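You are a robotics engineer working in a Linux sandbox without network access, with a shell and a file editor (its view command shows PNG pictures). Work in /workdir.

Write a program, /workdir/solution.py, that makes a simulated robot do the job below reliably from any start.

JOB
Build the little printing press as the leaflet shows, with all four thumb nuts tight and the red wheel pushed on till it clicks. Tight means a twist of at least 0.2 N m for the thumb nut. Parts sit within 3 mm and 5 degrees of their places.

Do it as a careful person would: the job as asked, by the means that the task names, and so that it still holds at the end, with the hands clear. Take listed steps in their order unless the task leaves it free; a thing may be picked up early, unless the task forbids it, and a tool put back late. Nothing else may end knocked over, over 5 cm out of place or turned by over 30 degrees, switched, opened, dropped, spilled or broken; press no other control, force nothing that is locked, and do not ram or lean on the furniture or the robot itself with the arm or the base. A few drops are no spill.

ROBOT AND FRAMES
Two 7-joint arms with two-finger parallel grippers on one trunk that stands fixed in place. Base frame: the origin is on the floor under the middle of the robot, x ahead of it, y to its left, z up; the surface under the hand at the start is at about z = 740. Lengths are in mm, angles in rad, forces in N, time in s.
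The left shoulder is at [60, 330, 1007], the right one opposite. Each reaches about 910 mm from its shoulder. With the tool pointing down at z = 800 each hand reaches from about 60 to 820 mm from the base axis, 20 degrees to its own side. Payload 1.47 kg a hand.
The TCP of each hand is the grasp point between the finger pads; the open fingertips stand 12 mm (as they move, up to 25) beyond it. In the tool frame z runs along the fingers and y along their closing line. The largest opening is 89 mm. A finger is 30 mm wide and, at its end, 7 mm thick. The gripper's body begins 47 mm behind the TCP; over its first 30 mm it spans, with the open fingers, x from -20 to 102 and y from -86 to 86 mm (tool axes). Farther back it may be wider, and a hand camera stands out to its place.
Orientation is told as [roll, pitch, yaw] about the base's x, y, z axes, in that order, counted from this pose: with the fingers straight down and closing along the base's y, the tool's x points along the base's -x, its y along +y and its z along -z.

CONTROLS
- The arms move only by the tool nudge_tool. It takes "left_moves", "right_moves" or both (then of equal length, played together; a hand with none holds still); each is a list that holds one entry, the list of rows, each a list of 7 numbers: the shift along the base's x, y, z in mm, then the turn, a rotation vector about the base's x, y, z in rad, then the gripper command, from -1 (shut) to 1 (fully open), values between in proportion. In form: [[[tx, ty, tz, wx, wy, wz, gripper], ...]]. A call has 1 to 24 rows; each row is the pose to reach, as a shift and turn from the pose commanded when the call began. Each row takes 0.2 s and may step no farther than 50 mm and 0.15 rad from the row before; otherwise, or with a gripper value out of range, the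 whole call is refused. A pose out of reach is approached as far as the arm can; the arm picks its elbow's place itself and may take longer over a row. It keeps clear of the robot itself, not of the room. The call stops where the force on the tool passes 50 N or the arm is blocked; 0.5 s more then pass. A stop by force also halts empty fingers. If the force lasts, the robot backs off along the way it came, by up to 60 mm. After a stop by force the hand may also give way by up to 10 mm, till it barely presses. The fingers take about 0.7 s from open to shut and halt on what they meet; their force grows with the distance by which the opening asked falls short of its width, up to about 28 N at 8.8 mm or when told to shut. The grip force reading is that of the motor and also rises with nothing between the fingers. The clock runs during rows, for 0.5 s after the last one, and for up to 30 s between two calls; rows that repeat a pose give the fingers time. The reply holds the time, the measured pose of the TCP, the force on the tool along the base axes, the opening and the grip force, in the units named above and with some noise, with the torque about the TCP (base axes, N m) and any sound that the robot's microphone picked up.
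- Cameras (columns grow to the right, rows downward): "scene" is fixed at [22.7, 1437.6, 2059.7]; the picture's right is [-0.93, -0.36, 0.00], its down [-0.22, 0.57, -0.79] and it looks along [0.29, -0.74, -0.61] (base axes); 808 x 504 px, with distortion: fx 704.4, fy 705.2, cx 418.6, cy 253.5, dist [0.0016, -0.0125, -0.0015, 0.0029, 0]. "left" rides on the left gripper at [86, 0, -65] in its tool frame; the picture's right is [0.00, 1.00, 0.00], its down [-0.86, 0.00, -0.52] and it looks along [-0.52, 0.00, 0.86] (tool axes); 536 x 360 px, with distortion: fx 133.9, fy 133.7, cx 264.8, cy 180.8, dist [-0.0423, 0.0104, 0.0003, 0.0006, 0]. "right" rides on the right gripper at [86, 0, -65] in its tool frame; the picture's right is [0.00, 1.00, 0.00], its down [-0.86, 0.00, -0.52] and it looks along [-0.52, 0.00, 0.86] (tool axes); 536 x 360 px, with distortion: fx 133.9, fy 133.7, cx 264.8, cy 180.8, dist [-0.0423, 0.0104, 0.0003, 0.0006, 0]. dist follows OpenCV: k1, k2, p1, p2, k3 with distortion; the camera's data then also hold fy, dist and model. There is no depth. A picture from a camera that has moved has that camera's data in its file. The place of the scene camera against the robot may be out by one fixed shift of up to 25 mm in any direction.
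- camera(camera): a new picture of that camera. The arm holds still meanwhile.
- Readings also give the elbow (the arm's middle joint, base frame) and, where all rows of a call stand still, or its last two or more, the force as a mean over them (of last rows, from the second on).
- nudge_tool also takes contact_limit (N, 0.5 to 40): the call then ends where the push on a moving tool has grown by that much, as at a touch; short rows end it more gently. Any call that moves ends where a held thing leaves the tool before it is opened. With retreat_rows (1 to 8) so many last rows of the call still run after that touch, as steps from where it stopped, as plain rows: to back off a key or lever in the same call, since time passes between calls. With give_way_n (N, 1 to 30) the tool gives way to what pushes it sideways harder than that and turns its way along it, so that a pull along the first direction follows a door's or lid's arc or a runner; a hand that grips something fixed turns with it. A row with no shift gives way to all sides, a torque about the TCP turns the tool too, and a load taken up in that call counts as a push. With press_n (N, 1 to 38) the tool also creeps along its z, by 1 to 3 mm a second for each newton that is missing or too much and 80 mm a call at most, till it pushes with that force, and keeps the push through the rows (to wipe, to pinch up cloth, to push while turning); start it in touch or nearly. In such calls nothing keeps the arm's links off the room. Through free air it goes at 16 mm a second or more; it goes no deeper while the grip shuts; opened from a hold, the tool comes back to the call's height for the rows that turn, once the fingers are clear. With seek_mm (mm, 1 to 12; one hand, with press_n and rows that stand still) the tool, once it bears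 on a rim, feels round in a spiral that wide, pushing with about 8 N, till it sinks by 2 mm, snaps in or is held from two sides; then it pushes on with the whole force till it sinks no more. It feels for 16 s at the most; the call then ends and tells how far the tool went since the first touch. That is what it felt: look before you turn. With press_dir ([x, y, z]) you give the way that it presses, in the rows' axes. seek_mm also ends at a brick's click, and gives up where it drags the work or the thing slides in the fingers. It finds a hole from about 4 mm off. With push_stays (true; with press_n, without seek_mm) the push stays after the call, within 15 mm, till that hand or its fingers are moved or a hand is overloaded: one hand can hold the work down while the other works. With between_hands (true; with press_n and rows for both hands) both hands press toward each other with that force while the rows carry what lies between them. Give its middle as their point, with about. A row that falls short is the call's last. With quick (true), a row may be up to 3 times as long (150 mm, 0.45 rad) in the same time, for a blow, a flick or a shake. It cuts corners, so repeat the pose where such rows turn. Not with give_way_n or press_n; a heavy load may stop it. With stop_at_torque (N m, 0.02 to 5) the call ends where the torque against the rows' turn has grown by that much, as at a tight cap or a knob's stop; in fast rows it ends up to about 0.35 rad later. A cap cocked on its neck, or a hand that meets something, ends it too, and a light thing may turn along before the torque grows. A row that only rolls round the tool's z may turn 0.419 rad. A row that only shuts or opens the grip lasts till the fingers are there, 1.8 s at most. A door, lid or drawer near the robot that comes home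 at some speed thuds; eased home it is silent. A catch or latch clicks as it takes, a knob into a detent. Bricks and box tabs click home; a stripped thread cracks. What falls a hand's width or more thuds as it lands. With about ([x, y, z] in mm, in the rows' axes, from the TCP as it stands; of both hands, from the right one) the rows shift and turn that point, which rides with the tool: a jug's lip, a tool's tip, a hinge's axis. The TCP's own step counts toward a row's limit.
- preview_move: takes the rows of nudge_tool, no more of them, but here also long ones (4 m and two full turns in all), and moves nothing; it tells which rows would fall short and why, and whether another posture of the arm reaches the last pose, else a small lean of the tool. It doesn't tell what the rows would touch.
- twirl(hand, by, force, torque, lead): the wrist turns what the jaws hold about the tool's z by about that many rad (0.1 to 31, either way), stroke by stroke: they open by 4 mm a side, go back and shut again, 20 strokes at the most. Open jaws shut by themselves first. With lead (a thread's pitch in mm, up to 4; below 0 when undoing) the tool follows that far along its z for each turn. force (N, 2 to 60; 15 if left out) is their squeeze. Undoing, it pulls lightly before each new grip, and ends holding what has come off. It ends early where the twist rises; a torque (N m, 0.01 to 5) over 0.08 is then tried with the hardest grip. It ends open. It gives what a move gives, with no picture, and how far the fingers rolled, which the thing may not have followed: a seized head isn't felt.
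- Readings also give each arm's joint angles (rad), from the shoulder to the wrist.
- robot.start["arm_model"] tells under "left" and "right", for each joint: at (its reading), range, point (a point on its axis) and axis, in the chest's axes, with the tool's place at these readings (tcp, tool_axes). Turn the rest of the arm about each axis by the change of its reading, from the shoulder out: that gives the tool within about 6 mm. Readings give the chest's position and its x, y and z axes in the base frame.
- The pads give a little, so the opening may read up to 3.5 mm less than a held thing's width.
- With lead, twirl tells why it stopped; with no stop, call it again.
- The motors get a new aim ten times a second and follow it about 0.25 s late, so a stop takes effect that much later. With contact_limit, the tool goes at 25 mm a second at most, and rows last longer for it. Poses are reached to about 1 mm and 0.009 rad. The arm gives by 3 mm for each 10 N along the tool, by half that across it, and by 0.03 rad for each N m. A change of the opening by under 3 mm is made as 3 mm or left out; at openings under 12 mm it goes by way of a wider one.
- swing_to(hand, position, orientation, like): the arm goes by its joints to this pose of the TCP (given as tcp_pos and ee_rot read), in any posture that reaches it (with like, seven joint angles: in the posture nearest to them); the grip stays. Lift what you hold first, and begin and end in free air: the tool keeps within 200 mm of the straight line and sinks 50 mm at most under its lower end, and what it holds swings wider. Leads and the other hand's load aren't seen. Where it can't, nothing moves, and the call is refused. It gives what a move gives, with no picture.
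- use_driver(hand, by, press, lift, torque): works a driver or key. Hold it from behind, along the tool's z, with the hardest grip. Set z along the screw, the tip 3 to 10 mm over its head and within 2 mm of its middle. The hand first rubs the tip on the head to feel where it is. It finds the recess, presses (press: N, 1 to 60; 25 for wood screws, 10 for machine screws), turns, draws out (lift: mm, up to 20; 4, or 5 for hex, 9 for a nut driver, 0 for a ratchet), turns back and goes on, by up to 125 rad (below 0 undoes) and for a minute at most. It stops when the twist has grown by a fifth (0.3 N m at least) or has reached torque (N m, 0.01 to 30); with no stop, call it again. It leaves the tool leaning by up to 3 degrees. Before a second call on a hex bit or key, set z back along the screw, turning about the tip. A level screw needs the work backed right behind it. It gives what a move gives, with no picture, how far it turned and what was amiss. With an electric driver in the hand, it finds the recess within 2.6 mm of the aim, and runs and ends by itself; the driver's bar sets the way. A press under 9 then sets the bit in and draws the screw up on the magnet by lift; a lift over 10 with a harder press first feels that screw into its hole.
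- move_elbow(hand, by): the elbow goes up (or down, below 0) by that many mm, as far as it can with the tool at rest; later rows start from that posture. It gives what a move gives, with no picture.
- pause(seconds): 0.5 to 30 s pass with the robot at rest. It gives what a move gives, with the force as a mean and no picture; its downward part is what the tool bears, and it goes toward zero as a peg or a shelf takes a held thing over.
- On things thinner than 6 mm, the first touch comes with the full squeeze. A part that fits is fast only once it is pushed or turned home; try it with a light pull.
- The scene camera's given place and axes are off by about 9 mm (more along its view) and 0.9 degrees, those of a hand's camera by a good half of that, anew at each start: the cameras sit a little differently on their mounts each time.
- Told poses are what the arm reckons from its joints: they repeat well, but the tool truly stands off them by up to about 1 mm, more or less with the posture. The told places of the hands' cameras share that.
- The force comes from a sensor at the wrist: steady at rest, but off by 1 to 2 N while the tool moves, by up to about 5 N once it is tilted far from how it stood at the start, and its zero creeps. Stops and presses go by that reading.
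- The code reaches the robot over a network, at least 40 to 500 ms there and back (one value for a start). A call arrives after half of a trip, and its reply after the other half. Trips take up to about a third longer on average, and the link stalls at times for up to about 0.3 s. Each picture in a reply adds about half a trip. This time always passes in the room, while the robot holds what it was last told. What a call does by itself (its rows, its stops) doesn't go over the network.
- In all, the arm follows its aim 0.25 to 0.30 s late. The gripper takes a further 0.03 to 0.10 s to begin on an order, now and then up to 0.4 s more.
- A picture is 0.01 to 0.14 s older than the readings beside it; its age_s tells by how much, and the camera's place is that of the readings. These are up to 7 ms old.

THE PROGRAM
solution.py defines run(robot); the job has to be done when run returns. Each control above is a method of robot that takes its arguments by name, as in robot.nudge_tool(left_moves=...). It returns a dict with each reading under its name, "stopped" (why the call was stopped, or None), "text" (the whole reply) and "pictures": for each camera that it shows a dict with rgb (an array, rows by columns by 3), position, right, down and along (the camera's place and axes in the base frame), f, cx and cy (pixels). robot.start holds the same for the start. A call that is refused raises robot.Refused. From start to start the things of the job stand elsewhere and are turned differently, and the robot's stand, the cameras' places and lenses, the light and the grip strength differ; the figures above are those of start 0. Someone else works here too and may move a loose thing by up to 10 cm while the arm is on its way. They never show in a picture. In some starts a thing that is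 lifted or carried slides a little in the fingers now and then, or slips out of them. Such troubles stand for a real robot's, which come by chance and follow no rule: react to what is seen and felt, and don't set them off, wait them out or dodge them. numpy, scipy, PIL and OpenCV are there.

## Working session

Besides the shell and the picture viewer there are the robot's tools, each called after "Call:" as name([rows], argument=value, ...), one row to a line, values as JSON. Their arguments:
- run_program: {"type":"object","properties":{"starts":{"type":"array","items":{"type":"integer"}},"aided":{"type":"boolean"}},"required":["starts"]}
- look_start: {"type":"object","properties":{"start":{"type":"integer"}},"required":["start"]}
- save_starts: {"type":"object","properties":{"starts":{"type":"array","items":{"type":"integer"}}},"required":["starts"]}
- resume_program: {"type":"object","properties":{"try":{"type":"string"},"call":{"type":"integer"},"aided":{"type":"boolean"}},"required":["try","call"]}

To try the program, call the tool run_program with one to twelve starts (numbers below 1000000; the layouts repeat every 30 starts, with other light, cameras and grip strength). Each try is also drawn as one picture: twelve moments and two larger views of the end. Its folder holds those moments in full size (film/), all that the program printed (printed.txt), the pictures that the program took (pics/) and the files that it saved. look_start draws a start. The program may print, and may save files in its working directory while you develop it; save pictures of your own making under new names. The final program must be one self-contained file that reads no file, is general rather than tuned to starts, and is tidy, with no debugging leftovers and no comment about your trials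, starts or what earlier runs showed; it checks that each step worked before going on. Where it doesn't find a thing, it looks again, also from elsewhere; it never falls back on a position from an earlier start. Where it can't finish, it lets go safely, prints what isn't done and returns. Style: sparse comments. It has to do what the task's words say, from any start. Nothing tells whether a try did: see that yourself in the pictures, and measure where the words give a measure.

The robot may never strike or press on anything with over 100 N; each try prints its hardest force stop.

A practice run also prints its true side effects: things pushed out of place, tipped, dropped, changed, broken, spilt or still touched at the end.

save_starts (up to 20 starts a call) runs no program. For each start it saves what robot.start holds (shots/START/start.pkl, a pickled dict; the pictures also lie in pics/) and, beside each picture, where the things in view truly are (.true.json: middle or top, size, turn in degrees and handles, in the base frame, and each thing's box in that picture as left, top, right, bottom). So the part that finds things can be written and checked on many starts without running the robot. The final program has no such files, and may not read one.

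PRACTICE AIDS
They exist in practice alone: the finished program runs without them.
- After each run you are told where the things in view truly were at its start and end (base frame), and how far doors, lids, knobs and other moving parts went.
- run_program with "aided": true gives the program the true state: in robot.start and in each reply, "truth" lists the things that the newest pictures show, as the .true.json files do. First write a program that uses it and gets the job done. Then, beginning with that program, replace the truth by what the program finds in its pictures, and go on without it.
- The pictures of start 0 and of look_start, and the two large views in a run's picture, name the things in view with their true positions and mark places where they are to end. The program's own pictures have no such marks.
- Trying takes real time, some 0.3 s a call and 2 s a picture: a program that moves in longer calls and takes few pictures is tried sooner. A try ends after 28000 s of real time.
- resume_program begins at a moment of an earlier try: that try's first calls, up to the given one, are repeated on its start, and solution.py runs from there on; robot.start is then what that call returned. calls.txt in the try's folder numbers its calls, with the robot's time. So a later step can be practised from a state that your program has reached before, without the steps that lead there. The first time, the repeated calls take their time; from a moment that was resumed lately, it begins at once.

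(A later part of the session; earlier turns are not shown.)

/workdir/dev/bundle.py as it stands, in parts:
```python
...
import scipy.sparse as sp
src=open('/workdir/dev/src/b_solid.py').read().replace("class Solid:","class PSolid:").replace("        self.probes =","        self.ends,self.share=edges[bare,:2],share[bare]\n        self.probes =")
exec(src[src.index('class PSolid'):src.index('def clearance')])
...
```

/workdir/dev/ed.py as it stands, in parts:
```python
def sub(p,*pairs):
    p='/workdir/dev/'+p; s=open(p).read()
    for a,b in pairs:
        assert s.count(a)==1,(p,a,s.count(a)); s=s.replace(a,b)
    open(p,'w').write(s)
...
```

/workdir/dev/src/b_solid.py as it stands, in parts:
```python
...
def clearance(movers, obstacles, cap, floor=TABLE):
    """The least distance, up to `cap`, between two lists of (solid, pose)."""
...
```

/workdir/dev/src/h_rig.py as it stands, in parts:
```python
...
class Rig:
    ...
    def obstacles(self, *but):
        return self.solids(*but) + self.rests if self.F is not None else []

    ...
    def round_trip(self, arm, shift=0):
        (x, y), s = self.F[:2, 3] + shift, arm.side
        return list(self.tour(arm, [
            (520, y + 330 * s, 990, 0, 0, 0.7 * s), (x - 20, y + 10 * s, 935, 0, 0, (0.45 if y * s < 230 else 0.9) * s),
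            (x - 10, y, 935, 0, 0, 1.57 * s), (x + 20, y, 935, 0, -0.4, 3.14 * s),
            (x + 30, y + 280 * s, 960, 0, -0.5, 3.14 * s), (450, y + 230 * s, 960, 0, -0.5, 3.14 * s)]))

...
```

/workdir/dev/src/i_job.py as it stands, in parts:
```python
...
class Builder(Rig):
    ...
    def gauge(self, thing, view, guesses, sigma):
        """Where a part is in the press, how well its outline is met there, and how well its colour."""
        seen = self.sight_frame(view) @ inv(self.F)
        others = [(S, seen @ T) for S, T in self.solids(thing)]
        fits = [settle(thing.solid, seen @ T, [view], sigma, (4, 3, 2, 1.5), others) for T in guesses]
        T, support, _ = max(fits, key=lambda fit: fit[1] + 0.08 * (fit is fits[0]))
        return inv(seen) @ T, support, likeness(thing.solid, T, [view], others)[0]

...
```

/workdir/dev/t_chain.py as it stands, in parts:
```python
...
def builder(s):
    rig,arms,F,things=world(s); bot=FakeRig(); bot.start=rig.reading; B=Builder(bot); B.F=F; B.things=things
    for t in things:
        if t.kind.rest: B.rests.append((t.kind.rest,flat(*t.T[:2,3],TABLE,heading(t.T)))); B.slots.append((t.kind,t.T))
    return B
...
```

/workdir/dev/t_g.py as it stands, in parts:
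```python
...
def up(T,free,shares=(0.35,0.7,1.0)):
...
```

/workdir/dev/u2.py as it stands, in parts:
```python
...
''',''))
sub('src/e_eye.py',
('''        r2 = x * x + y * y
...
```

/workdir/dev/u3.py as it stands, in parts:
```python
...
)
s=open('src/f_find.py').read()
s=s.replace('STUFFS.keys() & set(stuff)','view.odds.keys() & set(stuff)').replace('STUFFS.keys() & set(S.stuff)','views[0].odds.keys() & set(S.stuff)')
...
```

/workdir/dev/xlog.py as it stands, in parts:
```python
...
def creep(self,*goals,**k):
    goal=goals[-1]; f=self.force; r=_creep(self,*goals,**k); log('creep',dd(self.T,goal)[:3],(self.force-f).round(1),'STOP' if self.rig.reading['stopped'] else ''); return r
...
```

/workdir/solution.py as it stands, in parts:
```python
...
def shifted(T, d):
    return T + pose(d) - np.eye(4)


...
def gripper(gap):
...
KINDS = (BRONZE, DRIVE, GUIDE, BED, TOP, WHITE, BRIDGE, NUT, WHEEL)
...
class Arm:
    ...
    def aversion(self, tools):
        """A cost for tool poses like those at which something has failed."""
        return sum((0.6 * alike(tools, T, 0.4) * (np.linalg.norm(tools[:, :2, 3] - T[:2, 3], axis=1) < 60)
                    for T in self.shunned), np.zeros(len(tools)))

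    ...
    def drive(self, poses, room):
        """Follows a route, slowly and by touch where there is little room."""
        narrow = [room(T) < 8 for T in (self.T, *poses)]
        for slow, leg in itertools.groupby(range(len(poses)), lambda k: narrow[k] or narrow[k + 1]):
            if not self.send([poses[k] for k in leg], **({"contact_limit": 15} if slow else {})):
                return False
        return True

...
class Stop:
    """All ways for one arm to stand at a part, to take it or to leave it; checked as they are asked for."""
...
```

```bash
cd /workdir/dev; cat src/i_job.py | sed -n 1,380p
```

```text
# ---------------------------------------------------------------- handling parts

class Builder(Rig):
    def __init__(self, robot):
        super().__init__(robot)
        self.open, self.dead_ends = [(kind, seat) for kind in KINDS for seat in range(len(kind.seats))], []

    def seat_pose(self, kind, seat, F=None):
        return (self.F if F is None else F) @ flat(*kind.seats[seat])

    def entry(self, kind, seat):
        return shifted(self.seat_pose(kind, seat), kind.way * kind.short)

    def sources(self, things):
        return [Stop(arm, t, t.T, self.obstacles(t)) for t in things for arm in self.arms]

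    def plan_mount(self, sources, seat):
        kind = sources[0].kind
        goal, obstacles = self.entry(kind, seat), self.obstacles(*self.loose(kind))
        targets = {arm: Stop(arm, sources[0].thing, goal, obstacles, kind.rise, kind.way, kind.drop, False) for arm in self.arms}
        return best_plan([(source, targets[source.arm]) for source in sources]), targets

    def free_spots(self, thing, near):
        """Level places on the table with room all round for this part and the fingers, the nearest first."""
        x, y = self.F[:2, 3]
        grid = table_grid(30.0, TABLE + 6, (310, x), (y - 480, y + 480)).reshape(-1, 3)
        room = np.min([S.distances(apply(inv(T), grid)) for S, T in self.obstacles(thing)], 0)
        room = np.minimum(room, grid[:, 0] - 270) - thing.solid.radius
        cost = np.linalg.norm(grid[:, :2] - near, axis=1) + 6 * np.maximum(70 - room, 0)
        return [grid[k] * (1, 1, 0) for k in np.argsort(cost) if room[k] > 15]

    def stands(self, thing, lies):
        """Free places for a part to lie in one of these ways."""
        kind = thing.kind
        for lie, spot in itertools.product(lies, self.free_spots(thing, vec(430, 0))[:12:6]):
            for quarter in range(4 if lie[2, 2] < 0.9 or kind.rest else 1 + kind.flips):
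                yield flat(*spot, quarter * np.pi / 2) @ kind.lying(lie)

    def plan_shift(self, sources, targets):
        """A plan to lay a part down for a better grasp: upright, else nearer to it, else handier, else toppling."""
        thing, kind = sources[0].thing, sources[0].kind
        obstacles, R = self.obstacles(thing), kind.toppled(thing.T)[:3, :3]
        tipped = R[2, 2] < 0.9

        def move(stops, poses, test=lambda T: True):
            for T in poses:
                plan = best_plan([(s, Stop(s.arm, thing, T, obstacles, 24, drop=10 * tipped)) for s in stops], 150)
                if plan and plan.arm.aversion(plan.goal[None] @ plan.hold)[0] < 0.5 and test(T):
                    return plan

        def at(T):
            return [Stop(arm, thing, T, obstacles) for arm in self.arms]

        def mountable(T):
            return not targets or best_plan([(s, targets[s.arm]) for s in at(T)])

        def untried(T):
            return all(np.any(np.greater(apart(kind.like(T, end), end), (12, 0.3))) for end in self.dead_ends)

        slots = [T for owner, T in self.slots
                 if owner is kind and kind.rest is RACK and clearance([(kind.solid, T)], self.solids(), 4) > 3]
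        plan = move(sources, filter(untried, (*slots, *self.stands(thing, kind.lies[:1]))), mountable)
        if plan or not tipped:
            return plan
        better = sorted((lie for lie in kind.lies if lie[2, 2] > R[2, 2] + 0.5), key=lambda lie: -lie[2, 2])
        tilts = [R @ rot(axis * 0.8) for axis in (EY, -EY, EX, -EX)]
        return move(sources, self.stands(thing, better[1:])) \
            or move(sources, self.stands(thing, [R]), lambda T: mountable(T) or move(at(T), self.stands(thing, better))) \
            or move(sources, self.stands(thing, [lie for lie in tilts if lie[2, 2] > R[2, 2] + 0.15]))

    def sight_loose(self, thing, view, reach, turn):
        """Finds a loose part anew, near where it should lie."""
        kind, S, others = thing.kind, thing.solid, self.solids(thing)
        rough = locate(S, turned(S, thing.T, np.radians(range(-turn, turn + 1, 12))), [view], [view.uncovered(others)], reach)
        guesses = [thing.T, rough]
        if apart(kind.toppled(rough), rough)[1] > 0.06:
            guesses.append(shifted(kind.lying(kind.toppled(rough)[:3, :3]), apply(rough, S.middle) * (1, 1, 0)))
        find = max((Find(kind, T, [view], others, 0.3) for T in guesses), key=lambda find: find.score)
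        if find.pixels < 60:
            return
        if find.score < 0.5 or find.support < 0.12:
            self.forget(thing, True)
            raise Trouble(f"the {kind.name} is not where it was")
        unmoved, support, _ = settle(S, thing.T, [view], [0.6, 0.6, 0.5, 0.003, 0.003, 0.02], (3, 2, 1.5, 1.5), others)
        thing.T = unmoved if support > 0.88 * find.support else kind.like(find.T, thing.T)

    def take(self, plan, lift=28):
        """Looks at the part from close by, pinches it and lifts it."""
        arm, thing = plan.arm, plan.thing
        kind, grasp = thing.kind, plan.turn @ plan.hold
        if thing.seat is None:
            planned = thing.T @ grasp
            self.sight_loose(thing, self.view_of(thing, arm, over(kind, planned, HOVER), plan.gap), 16, 24)
            shift, turn = apart(thing.T @ grasp, planned)
            if shift > 5 or turn > 0.12:
                raise Trouble(f"the {kind.name} lies otherwise")
        tool = thing.T @ grasp
        if self.busy is not arm or abs(arm.asked - plan.gap) > 2 or apart(arm.T, over(kind, tool, HOVER))[0] > 7:
            self.travel(arm, over(kind, tool, HOVER), plan.gap)
        if arm.creep(over(kind, tool, 30), tool, limit=6) < 3:
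            arm.jaws(0)
        if arm.asked or abs(arm.gap - plan.width) > 2:
            arm.jaws(plan.gap)
            arm.line(over(kind, tool, HOVER))
            arm.shunned.append(tool)
            if thing.seat is None:
                self.forget(thing, True)
            raise Trouble(f"the {kind.name} was missed")
        thing.hold = shifted(inv(plan.hold), (inv(arm.T) @ tool)[:3, 3] * (1, 0, 1))
        arm.load, thing.width, thing.origin = thing, arm.gap, thing.T @ plan.turn
        self.clicked &= kind is not WHEEL
        if lift and not arm.line(shifted(arm.T, lift * EZ), pace=0.1, hold=0, contact_limit=17):
            arm.line(tool, pace=0.1)
            self.let_go(arm)
            raise Trouble(f"the {kind.name} is caught")

    def sight_load(self, arm, view):
        """Finds how the part sits between the fingers, where it may have sagged or swung."""
        thing, camera = arm.load, inv(view.T) @ arm.T
        S, others, droop = thing.solid, self.solids(thing), 0.04 if thing.kind is BED else 0.004
        pivot = vec(0, 0, fingertip(thing.width) - 5)

        def fit(sag, sigma, reaches):
            def hold(x):
                sunk = shifted(thing.hold, -(sag + x[6]) * arm.T[2, :3])
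                return nudged(sunk, x[:6], apply(inv(sunk), pivot))

            x, support, _ = align(S, [view], lambda x, k: camera @ hold(x), sigma, reaches, others)
            return support, hold(x)

        support, hold = fit(0, [1.2, 0.5, 0.5, droop, 0.012, 0.004, 0.4], (3, 2, 1.5, 1.5))
        for slack, swing, gain in ((1, 0.015, 0.07), (5, 0.15, 0.15)):
            if slack == 1 or support < 0.35:
                sigma = [slack, 0.5, 0.5 * slack, 3 * droop, swing, 0.01, 3]
                other = max((fit(sag, sigma, (9, 6, 4, 3, 2, 1.5)[2 * (slack == 1):]) for sag in (2, 7)), key=lambda f: f[0])
                moved = np.linalg.norm(apply(other[1], S.corners) - apply(hold, S.corners), axis=1).max()
                if moved < 0.6 * S.radius and other[0] > support + (gain if moved > 2 else 0.3):
                    support, hold = other
        thing.hold, thing.T = hold, arm.T @ hold
        return support

    def sight_frame(self, view):
        """The frame as this picture shows it, which shares the picture's errors with the parts in it."""
        return settle(FRAME, self.F, [view], [1, 1, 0.7, 0.002, 0.002, 0.004], (3, 2, 1.5, 1.5), self.solids()[3:])[0]

    def feel_in(self, arm, tool, start, end):
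        """Slides the load from `start` to `end` along its way; where it is held up, it is rubbed about till it drops in."""
        kind, way = arm.load.kind, arm.load.kind.way
        arm.send([shifted(tool, way * start)] * 3)
        idle, side, deepest = arm.force, np.zeros(3), np.inf

        def bearing():
            """The height, the place to the side at which the load would be free, and the push from the side."""
            offset, push = (arm.T - tool)[:3, 3], arm.force - idle
            push -= way * (push @ way)
            return offset @ way, offset - way * (offset @ way) + 0.15 * push, np.linalg.norm(push)

        for attempt in range(10):
            arm.creep(shifted(tool, side + way * end), limit=8 if deepest < kind.drop else 4, sprung=attempt > 0)
            height, free, push = bearing()
            if kind is NUT and height < -0.8 and arm.creep(shifted(tool, side - 4 * way), limit=2) < 1:
                break
            if height < end + (3.2 if end < 0 else 1) or attempt > 3 and height < kind.drop - 8:
                return shifted(tool, side)
            if height < deepest - 2.5:
                base, deepest, widths = free, height, [2, 3, 2.5, 4]
            if push > 2.5 and np.linalg.norm(free - side) > 0.3:
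                arm.send([shifted(tool, free + way * (height + 2))] * 2, sprung=True)
                side = free
            elif widths:
                rub = [shifted(tool, base + d + way * (height - 1.5)) for d in widths.pop(0) * kind.rub]
                arm.send(rub, sprung=True, contact_limit=9)
                side = bearing()[1]
            else:
                break
        arm.line(shifted(tool, side + way * start), pace=0.25)
        raise Trouble(f"the {kind.name} does not go in")

    def set_in(self, plan, seat):
        """Brings the held part to its seat, slides it in and lets go."""
        arm, thing, kind, way = plan.arm, plan.thing, plan.thing.kind, plan.way
        for attempt in range(3):
            self.travel(arm, shifted(plan.goal, way * plan.rise) @ inv(thing.hold))
            view = self.look(arm)
            self.sight_load(arm, view)
            goal = self.sight_frame(view) @ inv(self.F) @ plan.goal
            tool = goal @ inv(thing.hold)
            if apart(tool, plan.goal @ plan.hold)[0] > 12 or arm.follow(arm.q, [shifted(tool, way * plan.rise)]) is None \
                    or clearance([(gripper(round(thing.width + 7))[0], shifted(tool, way * plan.drop))], self.obstacles(thing), 1) < 0:
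                raise Trouble(f"the {kind.name} has slid in the fingers")
            arm.line(shifted(tool, way * plan.rise))
            try:
                if kind is BED:
                    tilted = nudged(tool, np.r_[0, 0, 0, 0.04 * goal[:3, 0] * -1], thing.hold[:3, 3])
                    arm.line(shifted(tilted, way * plan.rise))
                    tool = shifted(tool, (self.feel_in(arm, tilted, plan.rise, 5) - tilted)[:3, 3])
                    if arm.creep(shifted(tool, -1.5 * way), limit=6) > 3:
                        arm.line(shifted(tilted, way * 5), shifted(tilted, way * plan.rise), pace=0.25)
                        raise Trouble("the bed does not go down")
                    # A slight wag lets the far end drop between the walls.
                    arm.send([nudged(arm.T, np.r_[0, 0, 0, a * EZ], np.zeros(3)) for a in np.repeat([0.013, -0.013, 0], 3)])
                else:
                    tool = self.feel_in(arm, tool, plan.rise, plan.drop or -1.5)
                break
            except Trouble:
                arm.check_load()
                if attempt == 2:
                    arm.shunned.append(tool)
                    raise
        self.let_go(arm, way)
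        thing.T, thing.seat = goal if kind is NUT else plan.goal, seat

    def let_go(self, arm, way=EZ):
        width = arm.load.width
        arm.jaws(width + 9)
        clear = arm.T @ flat(0, 0, -18)
        arm.line(clear, tool_pose(arm.raised(stance(shifted(clear, 25 * way)), 0)), pace=0.2, hold=2, contact_limit=15)

    def set_down(self, arm, T, drop=0):
        """Lays the held part down, or lets it go just above the table; unless it stands firmly, it has to be found anew."""
        thing = arm.load
        self.travel(arm, shifted(T, 24 * EZ) @ inv(thing.hold))
        self.sight_load(arm, self.look(arm))
        tool = T @ inv(thing.hold)
        if apart(tool, arm.T)[1] > 0.25:
            tool = shifted(arm.T, -24 * EZ)
        arm.line(shifted(tool, 20 * EZ))
        arm.creep(shifted(tool, (drop or -4) * EZ))
        T = arm.T @ thing.hold
        thing.T, thing.seat = rested(thing.kind, thing.kind.toppled(T)), None
        self.let_go(arm)
        if drop or T[2, 2] < 0.97 or Thing(thing.kind, thing.origin).on_press:
            self.forget(thing)

    def put_back(self, arm):
        """Lays the held part where it was taken from, else on a free spot; else it is let go there as it hangs."""
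        thing = arm.load
        hand, obstacles = gripper(round(thing.width + 8))[0], self.obstacles(thing)
        lying = thing.kind.lying(thing.kind.toppled(arm.T @ thing.hold)[:3, :3])
        spots = self.free_spots(thing, arm.T[:2, 3])[:24:6]
        for T in [thing.origin] + [shifted(lying, spot + h * EZ) for h in (0, 8, 16) for spot in spots]:
            tool = T @ inv(thing.hold)
            above = shifted(tool, 24 * EZ)
            if clearance([(hand, tool)], obstacles, 1) > 0 and (T is thing.origin or arm.reaches([above, tool], obstacles)) \
                    and all(apart(above, failed)[0] > 5 for failed in arm.shunned):
                return self.set_down(arm, T)
        next(self.tour(arm, [(*spot[:2], 930, 0, 0, yaw * arm.side) for spot in spots for yaw in (1.57, 0.5)]), None)
        arm.creep(shifted(arm.T, (TABLE - arm.T[2, 3]) * EZ))
        thing.T = arm.T @ thing.hold
        self.forget(thing)
        self.let_go(arm)

    def plan_push(self, thing, point, gap):
        """An arm and a tool pose with the fingertips' foremost edge at this point of a seated part."""
        way, hand, options = thing.kind.way, gripper(round(gap))[0], []
        swings = (0,) if gap else (0, 0.35, -0.35)
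        for arm, lean, swing, sign in itertools.product(self.arms, np.radians(range(-65, 66, 5)), swings, (0, np.pi)):
            R = rot(EZ * swing) @ rot(EY * lean) @ DOWN @ rot(EZ * sign)
            tool = pose(point - R @ vec(-15 * np.sign(way @ R[:, 0]), 0, fingertip(gap)), R)
            if lean and R[:, 2] @ way < -0.7 and arm.stretch(tool) < REACH - 4:
                inward = R[:2, 0] @ unit(arm.shoulder[:2] - point[:2])
                cost = abs(lean) + abs(swing) + 0.3 * (arm is not self.busy) + 3 * max(inward - 0.7, 0)
                options.append((cost + arm.aversion(tool[None])[0], arm, tool))
        for _, arm, tool in sorted(options, key=lambda option: option[0]):
            if clearance([(hand, tool)], self.obstacles(thing), 3) > 1 \
                    and clearance([(hand, shifted(tool, (4 + thing.kind.short) * way))], self.obstacles(), 3) > 1.5 \
                    and arm.reaches([shifted(tool, 25 * way), shifted(tool, -5 * way)], self.obstacles()):
                return arm, tool
        raise Stuck(f"the {thing.kind.name} can't be pushed home")

    def push_home(self, thing):
        """Pushes a white bearing down with the shut fingers, or the wheel's rim with the open ones till it clicks."""
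        kind, way = thing.kind, thing.kind.way
        home, gap = self.seat_pose(kind, thing.seat), OPEN if kind is WHEEL else 0
        arm, tool = self.plan_push(thing, apply(home, kind.knob), gap)
        self.travel(arm, shifted(tool, 25 * way), gap)
        idle = arm.force
        arm.creep(shifted(tool, -2 * way), limit=5)
        for _ in range(32):
            left, push = (arm.T - tool)[:3, 3] @ way, (arm.force - idle) @ way
            firm = push > 44 or self.clicked if kind is WHEEL else push > (8 if left < 1.5 else 20)
            if firm or left < -7 or not arm.send([shifted(arm.aim, -way)] * 3, sprung=True):
                break
        arm.line(shifted(tool, 3 * way), pace=0.02, hold=0, sprung=True)
        arm.line(shifted(tool, 25 * way), pace=0.3)
        if not (self.clicked if kind is WHEEL else abs(left) < 2.5):
            arm.shunned.append(tool)
            if kind is WHITE and left > 9:
                # It stands on the axle with its closed end.
                thing.T, thing.seat = overturned(shifted(home, left * EZ)), None
            raise Trouble(f"the {kind.name} does not go home")
        thing.T = home

    def recover(self):
        """Frees the hands after a step has gone wrong, and looks for what was lost."""
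        for arm in self.arms:
            thing = arm.load
            if thing and arm.gap < 4:
                thing.T, arm.load = arm.T @ thing.hold, None
                self.forget(thing)
            elif thing:
                thing.width = arm.gap
                self.put_back(arm)
            elif arm.asked == 0 and arm.gap > 4:
                arm.jaws(arm.gap + 8)
        self.follow_up()

    def shift(self, things, targets=None):
        """Moves one of these parts to a better place; False if none can be taken."""
        for thing in things:
            sources = [s for s in self.sources([thing]) if best_plan([(s, s)])]
            plan = sources and self.plan_shift(sources, targets)
            if plan:
                self.take(plan)
                self.set_down(plan.arm, plan.goal, plan.drop)
                self.follow_up()
                return True
        return False

    def ways_out(self, thing):
        """Straight ways along which a part can slide to where it can be gripped, the shortest first."""
        obstacles, ways = self.obstacles(thing), range(0, 360, 15)
        for length in range(20, 260, 20):
            ends = {a: shifted(thing.T, length * level(a)) for a in ways}
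            ways = [a for a in ways if clearance([(thing.solid, shifted(ends[a], 3 * EZ))], obstacles, 2) > 1]
            for a in list(ways):
                if all(graspable(self.arms, Thing(thing.kind, shifted(ends[a], x * EX)), obstacles) for x in (0, 7, -7)):
                    ways.remove(a)
                    yield length * level(a)

    def rake_poses(self, thing, stroke):
        """Poses of a roller that stands on end behind this part, ready to push it along."""
        S, spot, way = GUIDE.solid, thing.middle * (1, 1, 0), unit(stroke)
        obstacles = self.obstacles(thing, *self.loose(GUIDE))
        tip = spot - way * (((spot - apply(thing.T, thing.solid.corners)) @ way).max() + 12) + EZ * (thing.floor + 6)
        for trail, aside in itertools.product((0.3, 0.6, -0.15), (0, 0.2, -0.2)):
            up = unit(EZ - trail * way + aside * EX)
            T = pose(tip + 70.5 * up, rot(unit(np.cross(EX, up)) * np.arccos(up[0])))
            if clearance([(S, T), (S, shifted(T, stroke)), (S, shifted(T, 30 * EZ))], obstacles, 3) > 2.5:
                yield T

    def plan_rake(self, thing, sources):
        obstacles, sources = self.obstacles(*self.loose(GUIDE)), [source for source in sources if best_plan([(source, source)])]
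        ways = self.ways_out(thing) if sources else ()
        for stroke in (length * unit(way) for way in ways for length in (40, 28) if length <= np.linalg.norm(way) + 9):
            swept = [(S, shifted(M, -share * stroke)) for S, M in obstacles for share in (0, 0.35, 0.7, 1)]
            for T in self.rake_poses(thing, stroke):
                targets = {arm: Stop(arm, sources[0].thing, T, swept, 40) for arm in {source.arm for source in sources}}
                for arm, target in targets.items():
                    target.cost[arm.stretch(shifted(target.tools, stroke)) > REACH] = np.inf
                plan = best_plan([(source, targets[source.arm]) for source in sources], 60)
                if plan:
                    return plan, stroke
        return None, None

    def rake(self, thing):
        """Pushes a part along, with a guide roller for a stick, till the fingers can get at it."""
        sources = self.sources([t for t in self.loose(GUIDE) if t is not thing])
        for source in sources:
            source.cost[GUIDE.penalties[source.grasps] < ROUGH] = np.inf
        plan, stroke = self.plan_rake(thing, sources)
        if plan is None:
            return False
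        arm, stick, source = plan.arm, plan.thing, plan.source
        source.cost[source.grasps != plan.grasp] = np.inf
        self.take(plan)
        for _ in range(10):
            self.travel(arm, shifted(plan.goal, 40 * EZ) @ inv(stick.hold))
            self.sight_load(arm, self.look(arm))
            tool = plan.goal @ inv(stick.hold)
            if apart(tool, plan.goal @ plan.hold)[1] > 0.15:
                raise Trouble("the roller has swung in the fingers")
            arm.line(shifted(tool, 38 * EZ))
            if arm.creep(tool) < 3:
                arm.creep(shifted(tool, stroke), limit=6)
                thing.T = shifted(thing.T, 0.6 * (arm.T - tool)[:3, 3] * (1, 1, 0))
            clear = shifted(arm.T, -0.3 * (arm.T - tool)[:3, 3] * (1, 1, 0))
            arm.line(clear, shifted(clear, 40 * EZ), pace=0.3, hold=2)
```

```bash
cd /workdir/dev; sed -n 380,720p src/i_job.py
```

```text
            arm.line(clear, shifted(clear, 40 * EZ), pace=0.3, hold=2)
            view = self.view_of(thing, arm, arm.T)
            stick.T = arm.T @ stick.hold
            self.sight_loose(thing, view, 30, 84)
            stick.T = stick.origin
            if graspable(self.arms, thing, self.obstacles(thing)):
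                break
            plan, stroke = self.plan_rake(thing, [source])
            if plan is None:
                break
        self.put_back(arm)
        return True

    def plan_drag(self, thing):
        """A plan to slide a part along the table, and its stroke: the one that ends in the most room, if the hand can."""
        obstacles, options = self.obstacles(thing), []
        outward = unit((thing.middle - self.F[:3, 3]) * (1, 1, 0))

        def room(stroke):
            return clearance([(thing.solid, shifted(thing.T, stroke))], obstacles, 60, 0)

        def remote(stroke):
            return max(720, min(np.linalg.norm((thing.middle + stroke - arm.shoulder)[:2]) for arm in self.arms))

        here = np.inf if thing.on_press else room(0 * EX)
        for way, length in itertools.product(map(level, range(0, 360, 15)), (40, 80)):
            rooms = [room(way * d) for d in range(20, length + 1, 20)]
            gain = rooms[-1] - here + length * (0.2 * way @ outward - 0.1 * way[0] - 0.03)
            if here < 45 and min(rooms) > min(here, 2) - 1 and gain > 1 and thing.middle[0] + length * way[0] > 310 \
                    and remote(way * length) < remote(0 * EX) + 5:
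                options.append((gain, way * length))
        roomy = [stroke for _, stroke in sorted(options, key=lambda option: -option[0])]
        for stroke in itertools.chain(roomy, itertools.islice(self.ways_out(thing), 8)):
            part, goal = lump(thing, unit(stroke)), shifted(thing.T, stroke)
            plan = best_plan([(Stop(arm, part, part.T, obstacles), Stop(arm, part, goal, obstacles, 20)) for arm in self.arms], 60)
            if plan:
                return plan, stroke
        return None, None

    def drag(self, thing):
        """Slides a part that can't be gripped properly into the open."""
        plan, stroke = self.plan_drag(thing)
        if plan is None:
            return False
        arm, kind, tool, gap = plan.arm, plan.thing.kind, thing.T @ plan.hold, plan.gap * (plan.width > 0)
        self.travel(arm, over(kind, tool, HOVER), gap)
        if arm.creep(over(kind, tool, 30), tool, limit=6) < 4:
            arm.jaws(0)
            arm.creep(shifted(tool, stroke + EZ), limit=10)
            thing.T = shifted(thing.T, (arm.T - tool)[:3, 3] * (1, 1, 0))
            arm.jaws(gap)
        arm.shunned.append(tool)
        arm.line(tool_pose(arm.raised(stance(over(kind, arm.T, 30)), 0)), pace=0.2, contact_limit=15)
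        self.forget(thing)
        self.follow_up()
        return True

    def make_room(self, thing):
        """Moves a part away that keeps the fingers from this one: a loose one, or its fellow in the press."""
        movable = [t for t in self.things if t.seat is None or t.kind is thing.kind and t.kind in EASILY_UPSET]
        gaps = {t: t.solid.distances(apply(inv(t.T), thing.middle[None]))[0] for t in movable}
        near = [t for t in sorted(gaps, key=gaps.get) if t is not thing and gaps[t] < 80 + thing.solid.radius]
        for k, other in enumerate(near):
            if graspable(self.arms, thing, self.obstacles(thing, *near[:k + 1])) and self.shift([other]):
                return True
        return False

    def roll_out(self, thing):
        """Rolls the bed out with a part that has fallen on it, away from the top roller and the high walls."""
        bed, (x, y, _) = self.seated(BED, 0), thing.middle - self.F[:3, 3]
        if bed is None or thing.floor < TABLE + 85 or abs(x) > 53:
            return False
        by = np.clip(np.copysign(80, y) - y + (bed.T - self.F)[1, 3], -45, 45) - (bed.T - self.F)[1, 3]
        if by * np.sign(y) < 10:
            return False
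        self.slide(bed, by * EY, 20)
        self.forget(thing)
        self.follow_up()
        return True

    def behind(self, thing):
        x, y, _ = apply(inv(self.F), thing.middle)
        return 72 < x < 200 and abs(y) < 125

    def free(self, parts):
        """Does something to get one of these parts within reach; False if nothing can be done."""
        return any(map(self.make_room, parts)) or any(map(self.roll_out, parts)) or any(map(self.rake, filter(self.behind, parts))) \
            or any(map(self.drag, parts)) or any(map(self.rake, itertools.filterfalse(self.behind, parts)))

    def shut_in(self, thing):
        """Whether the press, as it grows, will keep the hand from a small part."""
        built = [(kind.solid, self.seat_pose(kind, seat)) for kind, seat in self.open if KINDS.index(kind) <= KINDS.index(thing.kind)]
        return self.behind(thing) or not graspable(self.arms, thing, self.obstacles(*self.things) + built)

    def clear_site(self):
        """Fetches small parts from behind and beside the frame, while there is still room for the hand."""
        looks = 2
        for _ in range(16):
            parts = [t for t in self.things if not t.kind.rest and self.shut_in(t)]
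            parts.sort(key=lambda t: -abs(t.middle[1] - self.F[1, 3]))
            if self.shift(parts) or self.free(parts):
                continue
            if not (parts and looks):
                return
            looks -= 1
            for thing in parts:
                self.forget(thing)
            self.follow_up()

    def clear_press(self, kind):
        """Lays parts of this kind that have fallen on the press back on the table, as far as that can be done."""
        for _ in range(4):
            fallen = [t for t in self.loose(kind) if t.on_press]
            if not (self.shift(fallen) or self.free(fallen)):
                return

    def mount(self, kind, seat):
        """Brings a part of this kind to this seat; one that lies there already, or on the press, comes first."""
        goal = self.entry(kind, seat)
        for _ in range(5):
            self.search([kind])
            parts = self.loose(kind)
            if not parts:
                raise Stuck(f"no {kind.name} was found")
            parts = [t for t in parts if np.linalg.norm(t.middle - apply(goal, kind.solid.middle)) < 35] \
                or [t for t in parts if t.on_press] or parts
            if np.all(np.less(apart(kind.like(parts[0].T, goal), goal), (2.5, 0.08))):
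                parts[0].T, parts[0].seat = goal, seat
                return parts[0]
            upright = [t for t in parts if kind is not NUT or t.T[2, 2] > 0.9]
            plan, targets = self.plan_mount(self.sources(upright or parts), seat)
            if plan and (upright or not self.shift(parts, targets)):
                self.take(plan)
                self.set_in(plan, seat)
                self.dead_ends.clear()
                return plan.thing
            if not plan:
                self.dead_ends += [t.T for t in parts]
                if not (self.shift(parts, targets) or self.free(parts)):
                    break
        for thing in self.loose(kind):
            self.forget(thing, True)
        raise Trouble(f"no {kind.name} can be taken")

    def overlook(self, point):
        """A picture of a point of the press from above."""
        x, y, _ = point
        for arm in sorted(self.arms, key=lambda a: abs(y - a.shoulder[1]) - 200 * (a is self.busy)):
            for view in self.tour(arm, [(x - 50, y, 935, 0, 0, 0.6 * arm.side), (x, y, 935, 0, -0.2, 1.57 * arm.side)]):
                return view
        raise Trouble("the press can't be looked at")

    def gauge(self, thing, view, guesses, sigma):
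        """Where a part is in the press, how well its outline is met there, and how well its colour."""
        seen = self.sight_frame(view) @ inv(self.F)
        others = [(S, seen @ T) for S, T in self.solids(thing)]
        fits = [settle(thing.solid, seen @ T, [view], sigma, (4, 3, 2, 1.5), others) for T in guesses]
        T, support, _ = max(fits, key=lambda fit: fit[1] + 0.08 * (fit is fits[0]))
        return inv(seen) @ T, support, likeness(thing.solid, T, [view], others)[0]

    def confirm(self, thing):
        """Checks that a part is in its seat, or on the way in if it still has to be pushed."""
        kind, S, view = thing.kind, thing.solid, self.look(self.busy)
        slack = 0 if kind.knob is None else kind.drop
        guesses = [shifted(thing.T, kind.way * h) for h in range(0, slack + 13, 6)]
        if kind in EASILY_UPSET:
            across = np.cross(EZ, thing.T[:3, np.argmax(S.high - S.low)])
            guesses += [nudged(thing.T, np.r_[abs(h) * EZ, h / 42 * across], S.middle) for h in (7, -7, 12, -12)]
        for last in (False, True):
            if last or likeness(S, thing.T, [view], self.solids(thing))[1] > 150:
                T, support, colour = self.gauge(thing, view, guesses, [1, 1, 1, 0.02, 0.02, 0.02] + 2 * np.r_[abs(kind.way), 0, 0, 0])
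                present = support + 0.1 * colour > 0.3
                if present and (T - thing.T)[:3, 3] @ kind.way < slack + 5:
                    return
            view = None if last else self.overlook(thing.middle)
        thing.T, thing.seat = T, None
        if not present:
            self.forget(thing)
        raise Trouble(f"the {kind.name} is not in its seat")

    # ------------------------------------------------------------ nuts and bed

    def plan_stroke(self, nut):
        """The arm and the tool poses for the longest turn of this nut, as upright as may be."""
        obstacles, options = self.obstacles(nut), []
        home = self.seat_pose(NUT, nut.seat)[:3, 3]
        for lean in (0, 0.14, -0.14, 0.28, -0.28, 0.42, -0.42):
            R = rot(EY * lean) @ DOWN
            hold = pose(EZ * (3.5 + 12 * abs(lean)) - R[:, 2] * fingertip(24.8), R)
            tools = np.array([flat(*home, -a) @ hold for a in np.arange(45) * STEP])
            free = np.array([clearance([(gripper(32)[0], T)], obstacles, 3) > 1 for T in tools])
            for arm in self.arms:
                inward = np.sum(tools[:, :2, 0] * unit(arm.shoulder[:2] - tools[:, :2, 3]), 1)
                good = np.tile(free & (arm.stretch(tools) < REACH - 4) & (inward < 0.8), 2)
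                for k in np.nonzero(good[:45])[0]:
                    run = np.arange(k, k + np.argmin(np.r_[good[k:k + 19], False])) % 45
                    cost = 8 * abs(lean) - len(run) + inward[run].max() + 2 * (arm is not self.busy) + 8 * arm.aversion(tools[k:k + 1])[0]
                    options.append((cost, arm, tools[run]))
            if lean <= 0 and options and min(option[0] for option in options) < 8 * abs(lean) - 17.5:
                break
        for _, arm, tools in sorted(options, key=lambda option: option[0])[:30]:
            if len(tools) > 5 and arm.reaches([shifted(tools[0], 28 * EZ), *tools], obstacles):
                heights = np.arange(len(tools))[::-1] * PITCH / 45
                return arm, [shifted(T, (nut.T[:3, 3] - home) * (1, 1, 0) + h * EZ) for T, h in zip(tools, heights)]
        raise Stuck("a thumb nut is out of reach")

    def tighten(self, nut):
        """Runs the nut down its stud, stroke by stroke, and on till it takes a firm twist."""
        arm, stroke = self.plan_stroke(nut)
        axis, turned_by, twists = nut.T[:3, 3], 0.0, []

        def twisted():
            return arm.get("ft_torque")[2] + np.cross(arm.T[:3, 3] - axis, arm.force)[2] / 1000

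        def leave():
            arm.jaws(33)
            arm.line(shifted(arm.T, 30 * EZ), hold=2)

        self.travel(arm, shifted(stroke[0], 28 * EZ), 33)
        if arm.creep(stroke[0], limit=6) > 2.5:
            arm.shunned.append(stroke[0])
            leave()
            raise Trouble("the fingers don't get down to the thumb nut")
        idle = twisted()
        arm.jaws(0)
        while turned_by < 11 * 2 * np.pi and abs(arm.gap - 24.3) < 2.5:
            if not arm.send(stroke[1:], sprung=True, stop_at_torque=0.12):
                for _ in range(min(12, int(apart(arm.aim, stroke[-1])[1] / 0.05))):
                    arm.send([nudged(arm.aim, vec(0, 0, 0, 0, 0, -0.05), apply(inv(arm.aim), axis))] * 3, sprung=True)
                    twists.append(twisted() - idle)
                    if twists[-1] > 0.3 or sum(t > 0.23 for t in twists) > 9:
                        leave()
                        nut.T = shifted(nut.T, -EZ * NUT.short)
                        return
            angle = apart(arm.aim, stroke[0])[1]
            back = stroke[min(int(angle / STEP), len(stroke) - 1)::-1] + stroke[:1] * 2
            arm.send([arm.aim] + back, [33] * len(back) + [0], sprung=True)
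            turned_by += angle
        # A nut that has not taken the thread comes off with a light pull.
        if arm.gap > 20 and arm.creep(shifted(arm.T, 22 * EZ), limit=6) < 4:
            nut.hold, nut.width, nut.seat, arm.load = inv(stroke[0]) @ nut.T, arm.gap, None, nut
        else:
            leave()
        raise Trouble("the thumb nut does not get tight")

    def slide(self, thing, by, limit):
        """Pinches a seated part and slides it along, at most till it bears on something."""
        plan = best_plan([(source, source) for source in self.sources([thing])])
        if plan is None:
            raise Trouble(f"the {thing.kind.name} can't be got at")
        arm = plan.arm
        self.take(plan, 0)
        start = arm.T
        for _ in range(4):
            left = by + 0.3 * EZ - (arm.T - start)[:3, 3]
            if left @ unit(by) < 0.4:
                break
            if not arm.line(shifted(arm.T, left), pace=0.025, hold=2, contact_limit=limit):
                arm.send([shifted(arm.T, -0.5 * unit(by))] * 3)
                break
        thing.T = shifted(thing.T, (arm.T - start)[:3, 3] * (1, 1, 0))
        self.let_go(arm)

    def centre_bed(self):
        """Rolls the bed to the middle of the press, if it has run off."""
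        bed = self.seated(BED, 0)
        for _ in range(4):
            guesses = [shifted(bed.T, EY * d) for d in (0, 7, -7, 14, -14, 21, -21, 28, -28)]
            T, _, _ = self.gauge(bed, self.overlook(bed.middle + 30 * EX), guesses, [0.5, 6, 0.5, 0.003, 0.003, 0.003])
            bed.T = shifted(bed.T, EY * (T - bed.T)[1, 3])
            back = EY * (self.F - bed.T)[1, 3]
            if abs(back[1]) < 1.5:
                return
            self.slide(bed, back, 20)
        raise Trouble("the bed does not stay in the middle")

    # ------------------------------------------------------------ the whole job

    def persist(self, step, *arguments):
        """Tries a step till it works."""
        for _ in range(20):
            try:
                self.recover()
                return step(*arguments)
            except Trouble as trouble:
                reason = str(trouble)
        raise Stuck(reason)

    def seated(self, kind, seat):
        return next((t for t in self.things if t.kind is kind and t.seat == seat), None)

    def fit(self, kind, seat):
        if kind is WHITE and not self.seated(kind, seat):
            self.clear_press(kind)
            # The top roller has to stand aside for the bearing to pass.
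            self.slide(self.seated(TOP, 0), -7 * np.sign(kind.seats[seat][0]) * self.F[:3, 0], 10)
        thing = self.seated(kind, seat) or self.mount(kind, seat)
        self.confirm(thing)
        if kind in EASILY_UPSET and seat:
            self.confirm(self.seated(kind, 0) or self.mount(kind, 0))
        bed = self.seated(BED, 0)
        if kind is BED or bed and abs(bed.T - self.F)[1, 3] > 8:
            self.centre_bed()
        if kind is NUT:
            self.tighten(thing)
        elif kind.knob is not None:
            self.push_home(thing)

    def finish(self):
        """Centres the bed, which the wheel may have moved, and makes sure that the wheel has stayed on."""
        self.centre_bed()
        if not self.clicked:
            self.fit(WHEEL, 0)
            self.centre_bed()

    def build(self):
        self.persist(self.survey)
        self.persist(self.search, KINDS)
        self.persist(self.clear_site)
        while self.open:
            self.persist(self.fit, *self.open[0])
            self.open.pop(0)
        self.persist(self.finish)


def run(robot):
    builder = Builder(robot)
    try:
        builder.build()
    except Exception as reason:
        print(f"Not finished: {reason}.")
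        print("Not done:", ", ".join(f"{kind.name} {seat + 1}" for kind, seat in builder.open) or "the last check of bed and wheel")
    try:
        builder.persist(builder.park)
    except Stuck:
        print("The hands could not be cleared away.")
```

```bash
cd /workdir/dev; for p in e_eye:18 f_find:159 f_find:238 h_rig:84 h_rig:219; do f=${p%%:*}; n=${p##*:}; echo "--- $f $n"; sed -n "$((n-2)),$((n+2))p" src/$f.py; done; cat ed.py; cat s.sh
```

```text
--- e_eye 18
    for S, T in solids:
        offset = apply(T, S.middle) - eye
        near = ~hidden & (np.linalg.norm(np.cross(rays, offset), axis=1) < S.radius) & (ranges > np.linalg.norm(offset) - S.radius)
        if near.any():
            hidden[near] = S.cast(apply(inv(T), eye), rays[near] @ T[:3, :3])[0] < ranges[near] - 1.0
--- f_find 159
        shade, misfits = np.sqrt(view.sample(view.rgb, view.pixels(grid[None]))[0][shown]), []
        for face in faces if shown.any() else ():
            A = np.array([cv2.GaussianBlur(np.float32(face == f), (0, 0), 0.9 / density ** 0.5).ravel()[shown] for f in np.unique(face)]).T
            misfits.append(np.sum((A @ np.linalg.lstsq(A, shade, rcond=None)[0] - shade) ** 2) + 1e-3)
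        votes.append(np.log(misfits[1] / misfits[0]) if misfits else 0)
--- f_find 238
        return []
    turns = [rot(EZ * yaw) @ rot(np.cross(EZ, lie[:, np.argmax(S.high - S.low)]) * slant) @ lie
             for lie in kind.lies[:3] for slant in (0, 0.25, 0.5, 0.8)[:1 + 3 * (S.radius > 40)] for yaw in np.arange(30) * np.pi / 15]
    rough = [F @ flat(*seat) for seat in kind.seats]
    for centre in (F[:3, 3] + z * EZ for z in range(50, 160, 13)):
--- h_rig 84
            if there is not None:
                up = next(filter(None, (arm.route(arm.T, arm.q, top, room, obstacles) for top in tops(arm.T))), None)
                if not (arm.drive(up[0], room) if up else arm.creep(*map(tool_pose, arm.climb(stance(arm.T), 1030)), limit=10) < 20):
                    arm.shunned.append(goal)
                    raise Trouble("the arm was stopped on its way up")
--- h_rig 219
        for shift in (vec(0, 0), vec(60, -110), vec(-80, 110), vec(-150, -200)):
            if any(map(self.missing, kinds)):
                views = [view for arm in sorted(self.arms, key=lambda a: a is not self.busy) for view in self.round_trip(arm, shift)]
                for kind in filter(self.missing, kinds):
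                    things = self.candidates(kind, self.missing(kind) + 1, views, self.area(self.F[:2, 3], 750))
def sub(p,*pairs):
    p='/workdir/dev/'+p; s=open(p).read()
    for a,b in pairs:
        assert s.count(a)==1,(p,a,s.count(a)); s=s.replace(a,b)
    open(p,'w').write(s)
def swap(p,a,b,new):
    p='/workdir/dev/'+p; s=open(p).read(); i=s.index(a); j=s.index(b,i) if b else len(s); open(p,'w').write(s[:i]+new+s[j:])
python summ.py $1 | grep -v truth-est | grep -E "^==|!!|stops|force on|drag|tighten calls|Error" | sed 's/Trouble the //; s/mount //' | cut -c1-110 | awk '/^==/{n=0} n++<12'
```

```bash
cd /workdir/dev; cp -r src src_old11; python build.py; cp ../solution.py /tmp/before.py
python - <<'E'
from ed import sub
sub('src/e_eye.py',("        near = ~hidden & (np.linalg.norm(np.cross(rays, offset), axis=1) < S.radius) & (ranges > np.linalg.norm(offset) - S.radius)\n",
"        near = ~hidden & (np.linalg.norm(np.cross(rays, offset), axis=1) < S.radius) \\\n            & (ranges > np.linalg.norm(offset) - S.radius)\n"))
sub('src/f_find.py',("0.9 / density ** 0.5).ravel()[shown] for f in np.unique(face)]).T\n","0.9 / density ** 0.5).ravel()[shown]\n                          for f in np.unique(face)]).T\n"),
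("[:1 + 3 * (S.radius > 40)] for yaw in np.arange(30) * np.pi / 15]\n","[:1 + 3 * (S.radius > 40)]\n             for yaw in np.arange(30) * np.pi / 15]\n"))
sub('src/h_rig.py',("if not (arm.drive(up[0], room) if up else arm.creep(","if not (arm.drive(up[0], room) if up\n                        else arm.creep("),
("key=lambda a: a is not self.busy) for view in self.round_trip(arm, shift)]","key=lambda a: a is not self.busy)\n                         for view in self.round_trip(arm, shift)]"))
sub('src/i_job.py',
("""or clearance([(gripper(round(thing.width + 7))[0], shifted(tool, way * plan.drop))], self.obstacles(thing), 1) < 0:""",
"""or clearance([(gripper(round(thing.width + 7))[0], shifted(tool, way * plan.drop))],
                                 self.obstacles(thing), 1) < 0:"""),
("""Stop(arm, part, goal, obstacles, 20)) for arm in self.arms], 60)""","""Stop(arm, part, goal, obstacles, 20))
                              for arm in self.arms], 60)"""),
("""        return any(map(self.make_room, parts)) or any(map(self.roll_out, parts)) or any(map(self.rake, filter(self.behind, parts))) \\
            or any(map(self.drag, parts)) or any(map(self.rake, itertools.filterfalse(self.behind, parts)))""",
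"""        return any(map(self.make_room, parts)) or any(map(self.roll_out, parts)) \\
            or any(map(self.rake, filter(self.behind, parts))) or any(map(self.drag, parts)) \\
            or any(map(self.rake, itertools.filterfalse(self.behind, parts)))"""),
("""for kind, seat in self.open if KINDS.index(kind) <= KINDS.index(thing.kind)]""","""for kind, seat in self.open
                 if KINDS.index(kind) <= KINDS.index(thing.kind)]"""),
("""                T, support, colour = self.gauge(thing, view, guesses, [1, 1, 1, 0.02, 0.02, 0.02] + 2 * np.r_[abs(kind.way), 0, 0, 0])
""","""                T, support, colour = self.gauge(thing, view, guesses,
                                                [1, 1, 1, 0.02, 0.02, 0.02] + 2 * np.r_[abs(kind.way), 0, 0, 0])
"""),
("""+ 2 * (arm is not self.busy) + 8 * arm.aversion(tools[k:k + 1])[0]""","""+ 2 * (arm is not self.busy) \\
                        + 8 * arm.aversion(tools[k:k + 1])[0]"""),
("""for kind, seat in builder.open) or "the last check of bed and wheel")""","""for kind, seat in builder.open)
              or "the last check of bed and wheel")"""))
s=open('src/b_solid.py').read().rstrip('\n')+'\n'; open('src/b_solid.py','w').write(s)
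E
python build.py; python - <<'E'
import ast,re
a=ast.dump(ast.parse(open('/tmp/before.py').read())); t=open('/workdir/solution.py').read(); b=ast.dump(ast.parse(t)); print(a==b, max(map(len,t.splitlines())), '\n\n\n\n' in t)
E
python build.py xlog.py
```

```text
2223 lines
2233 lines
True 130 False
2338 lines
```

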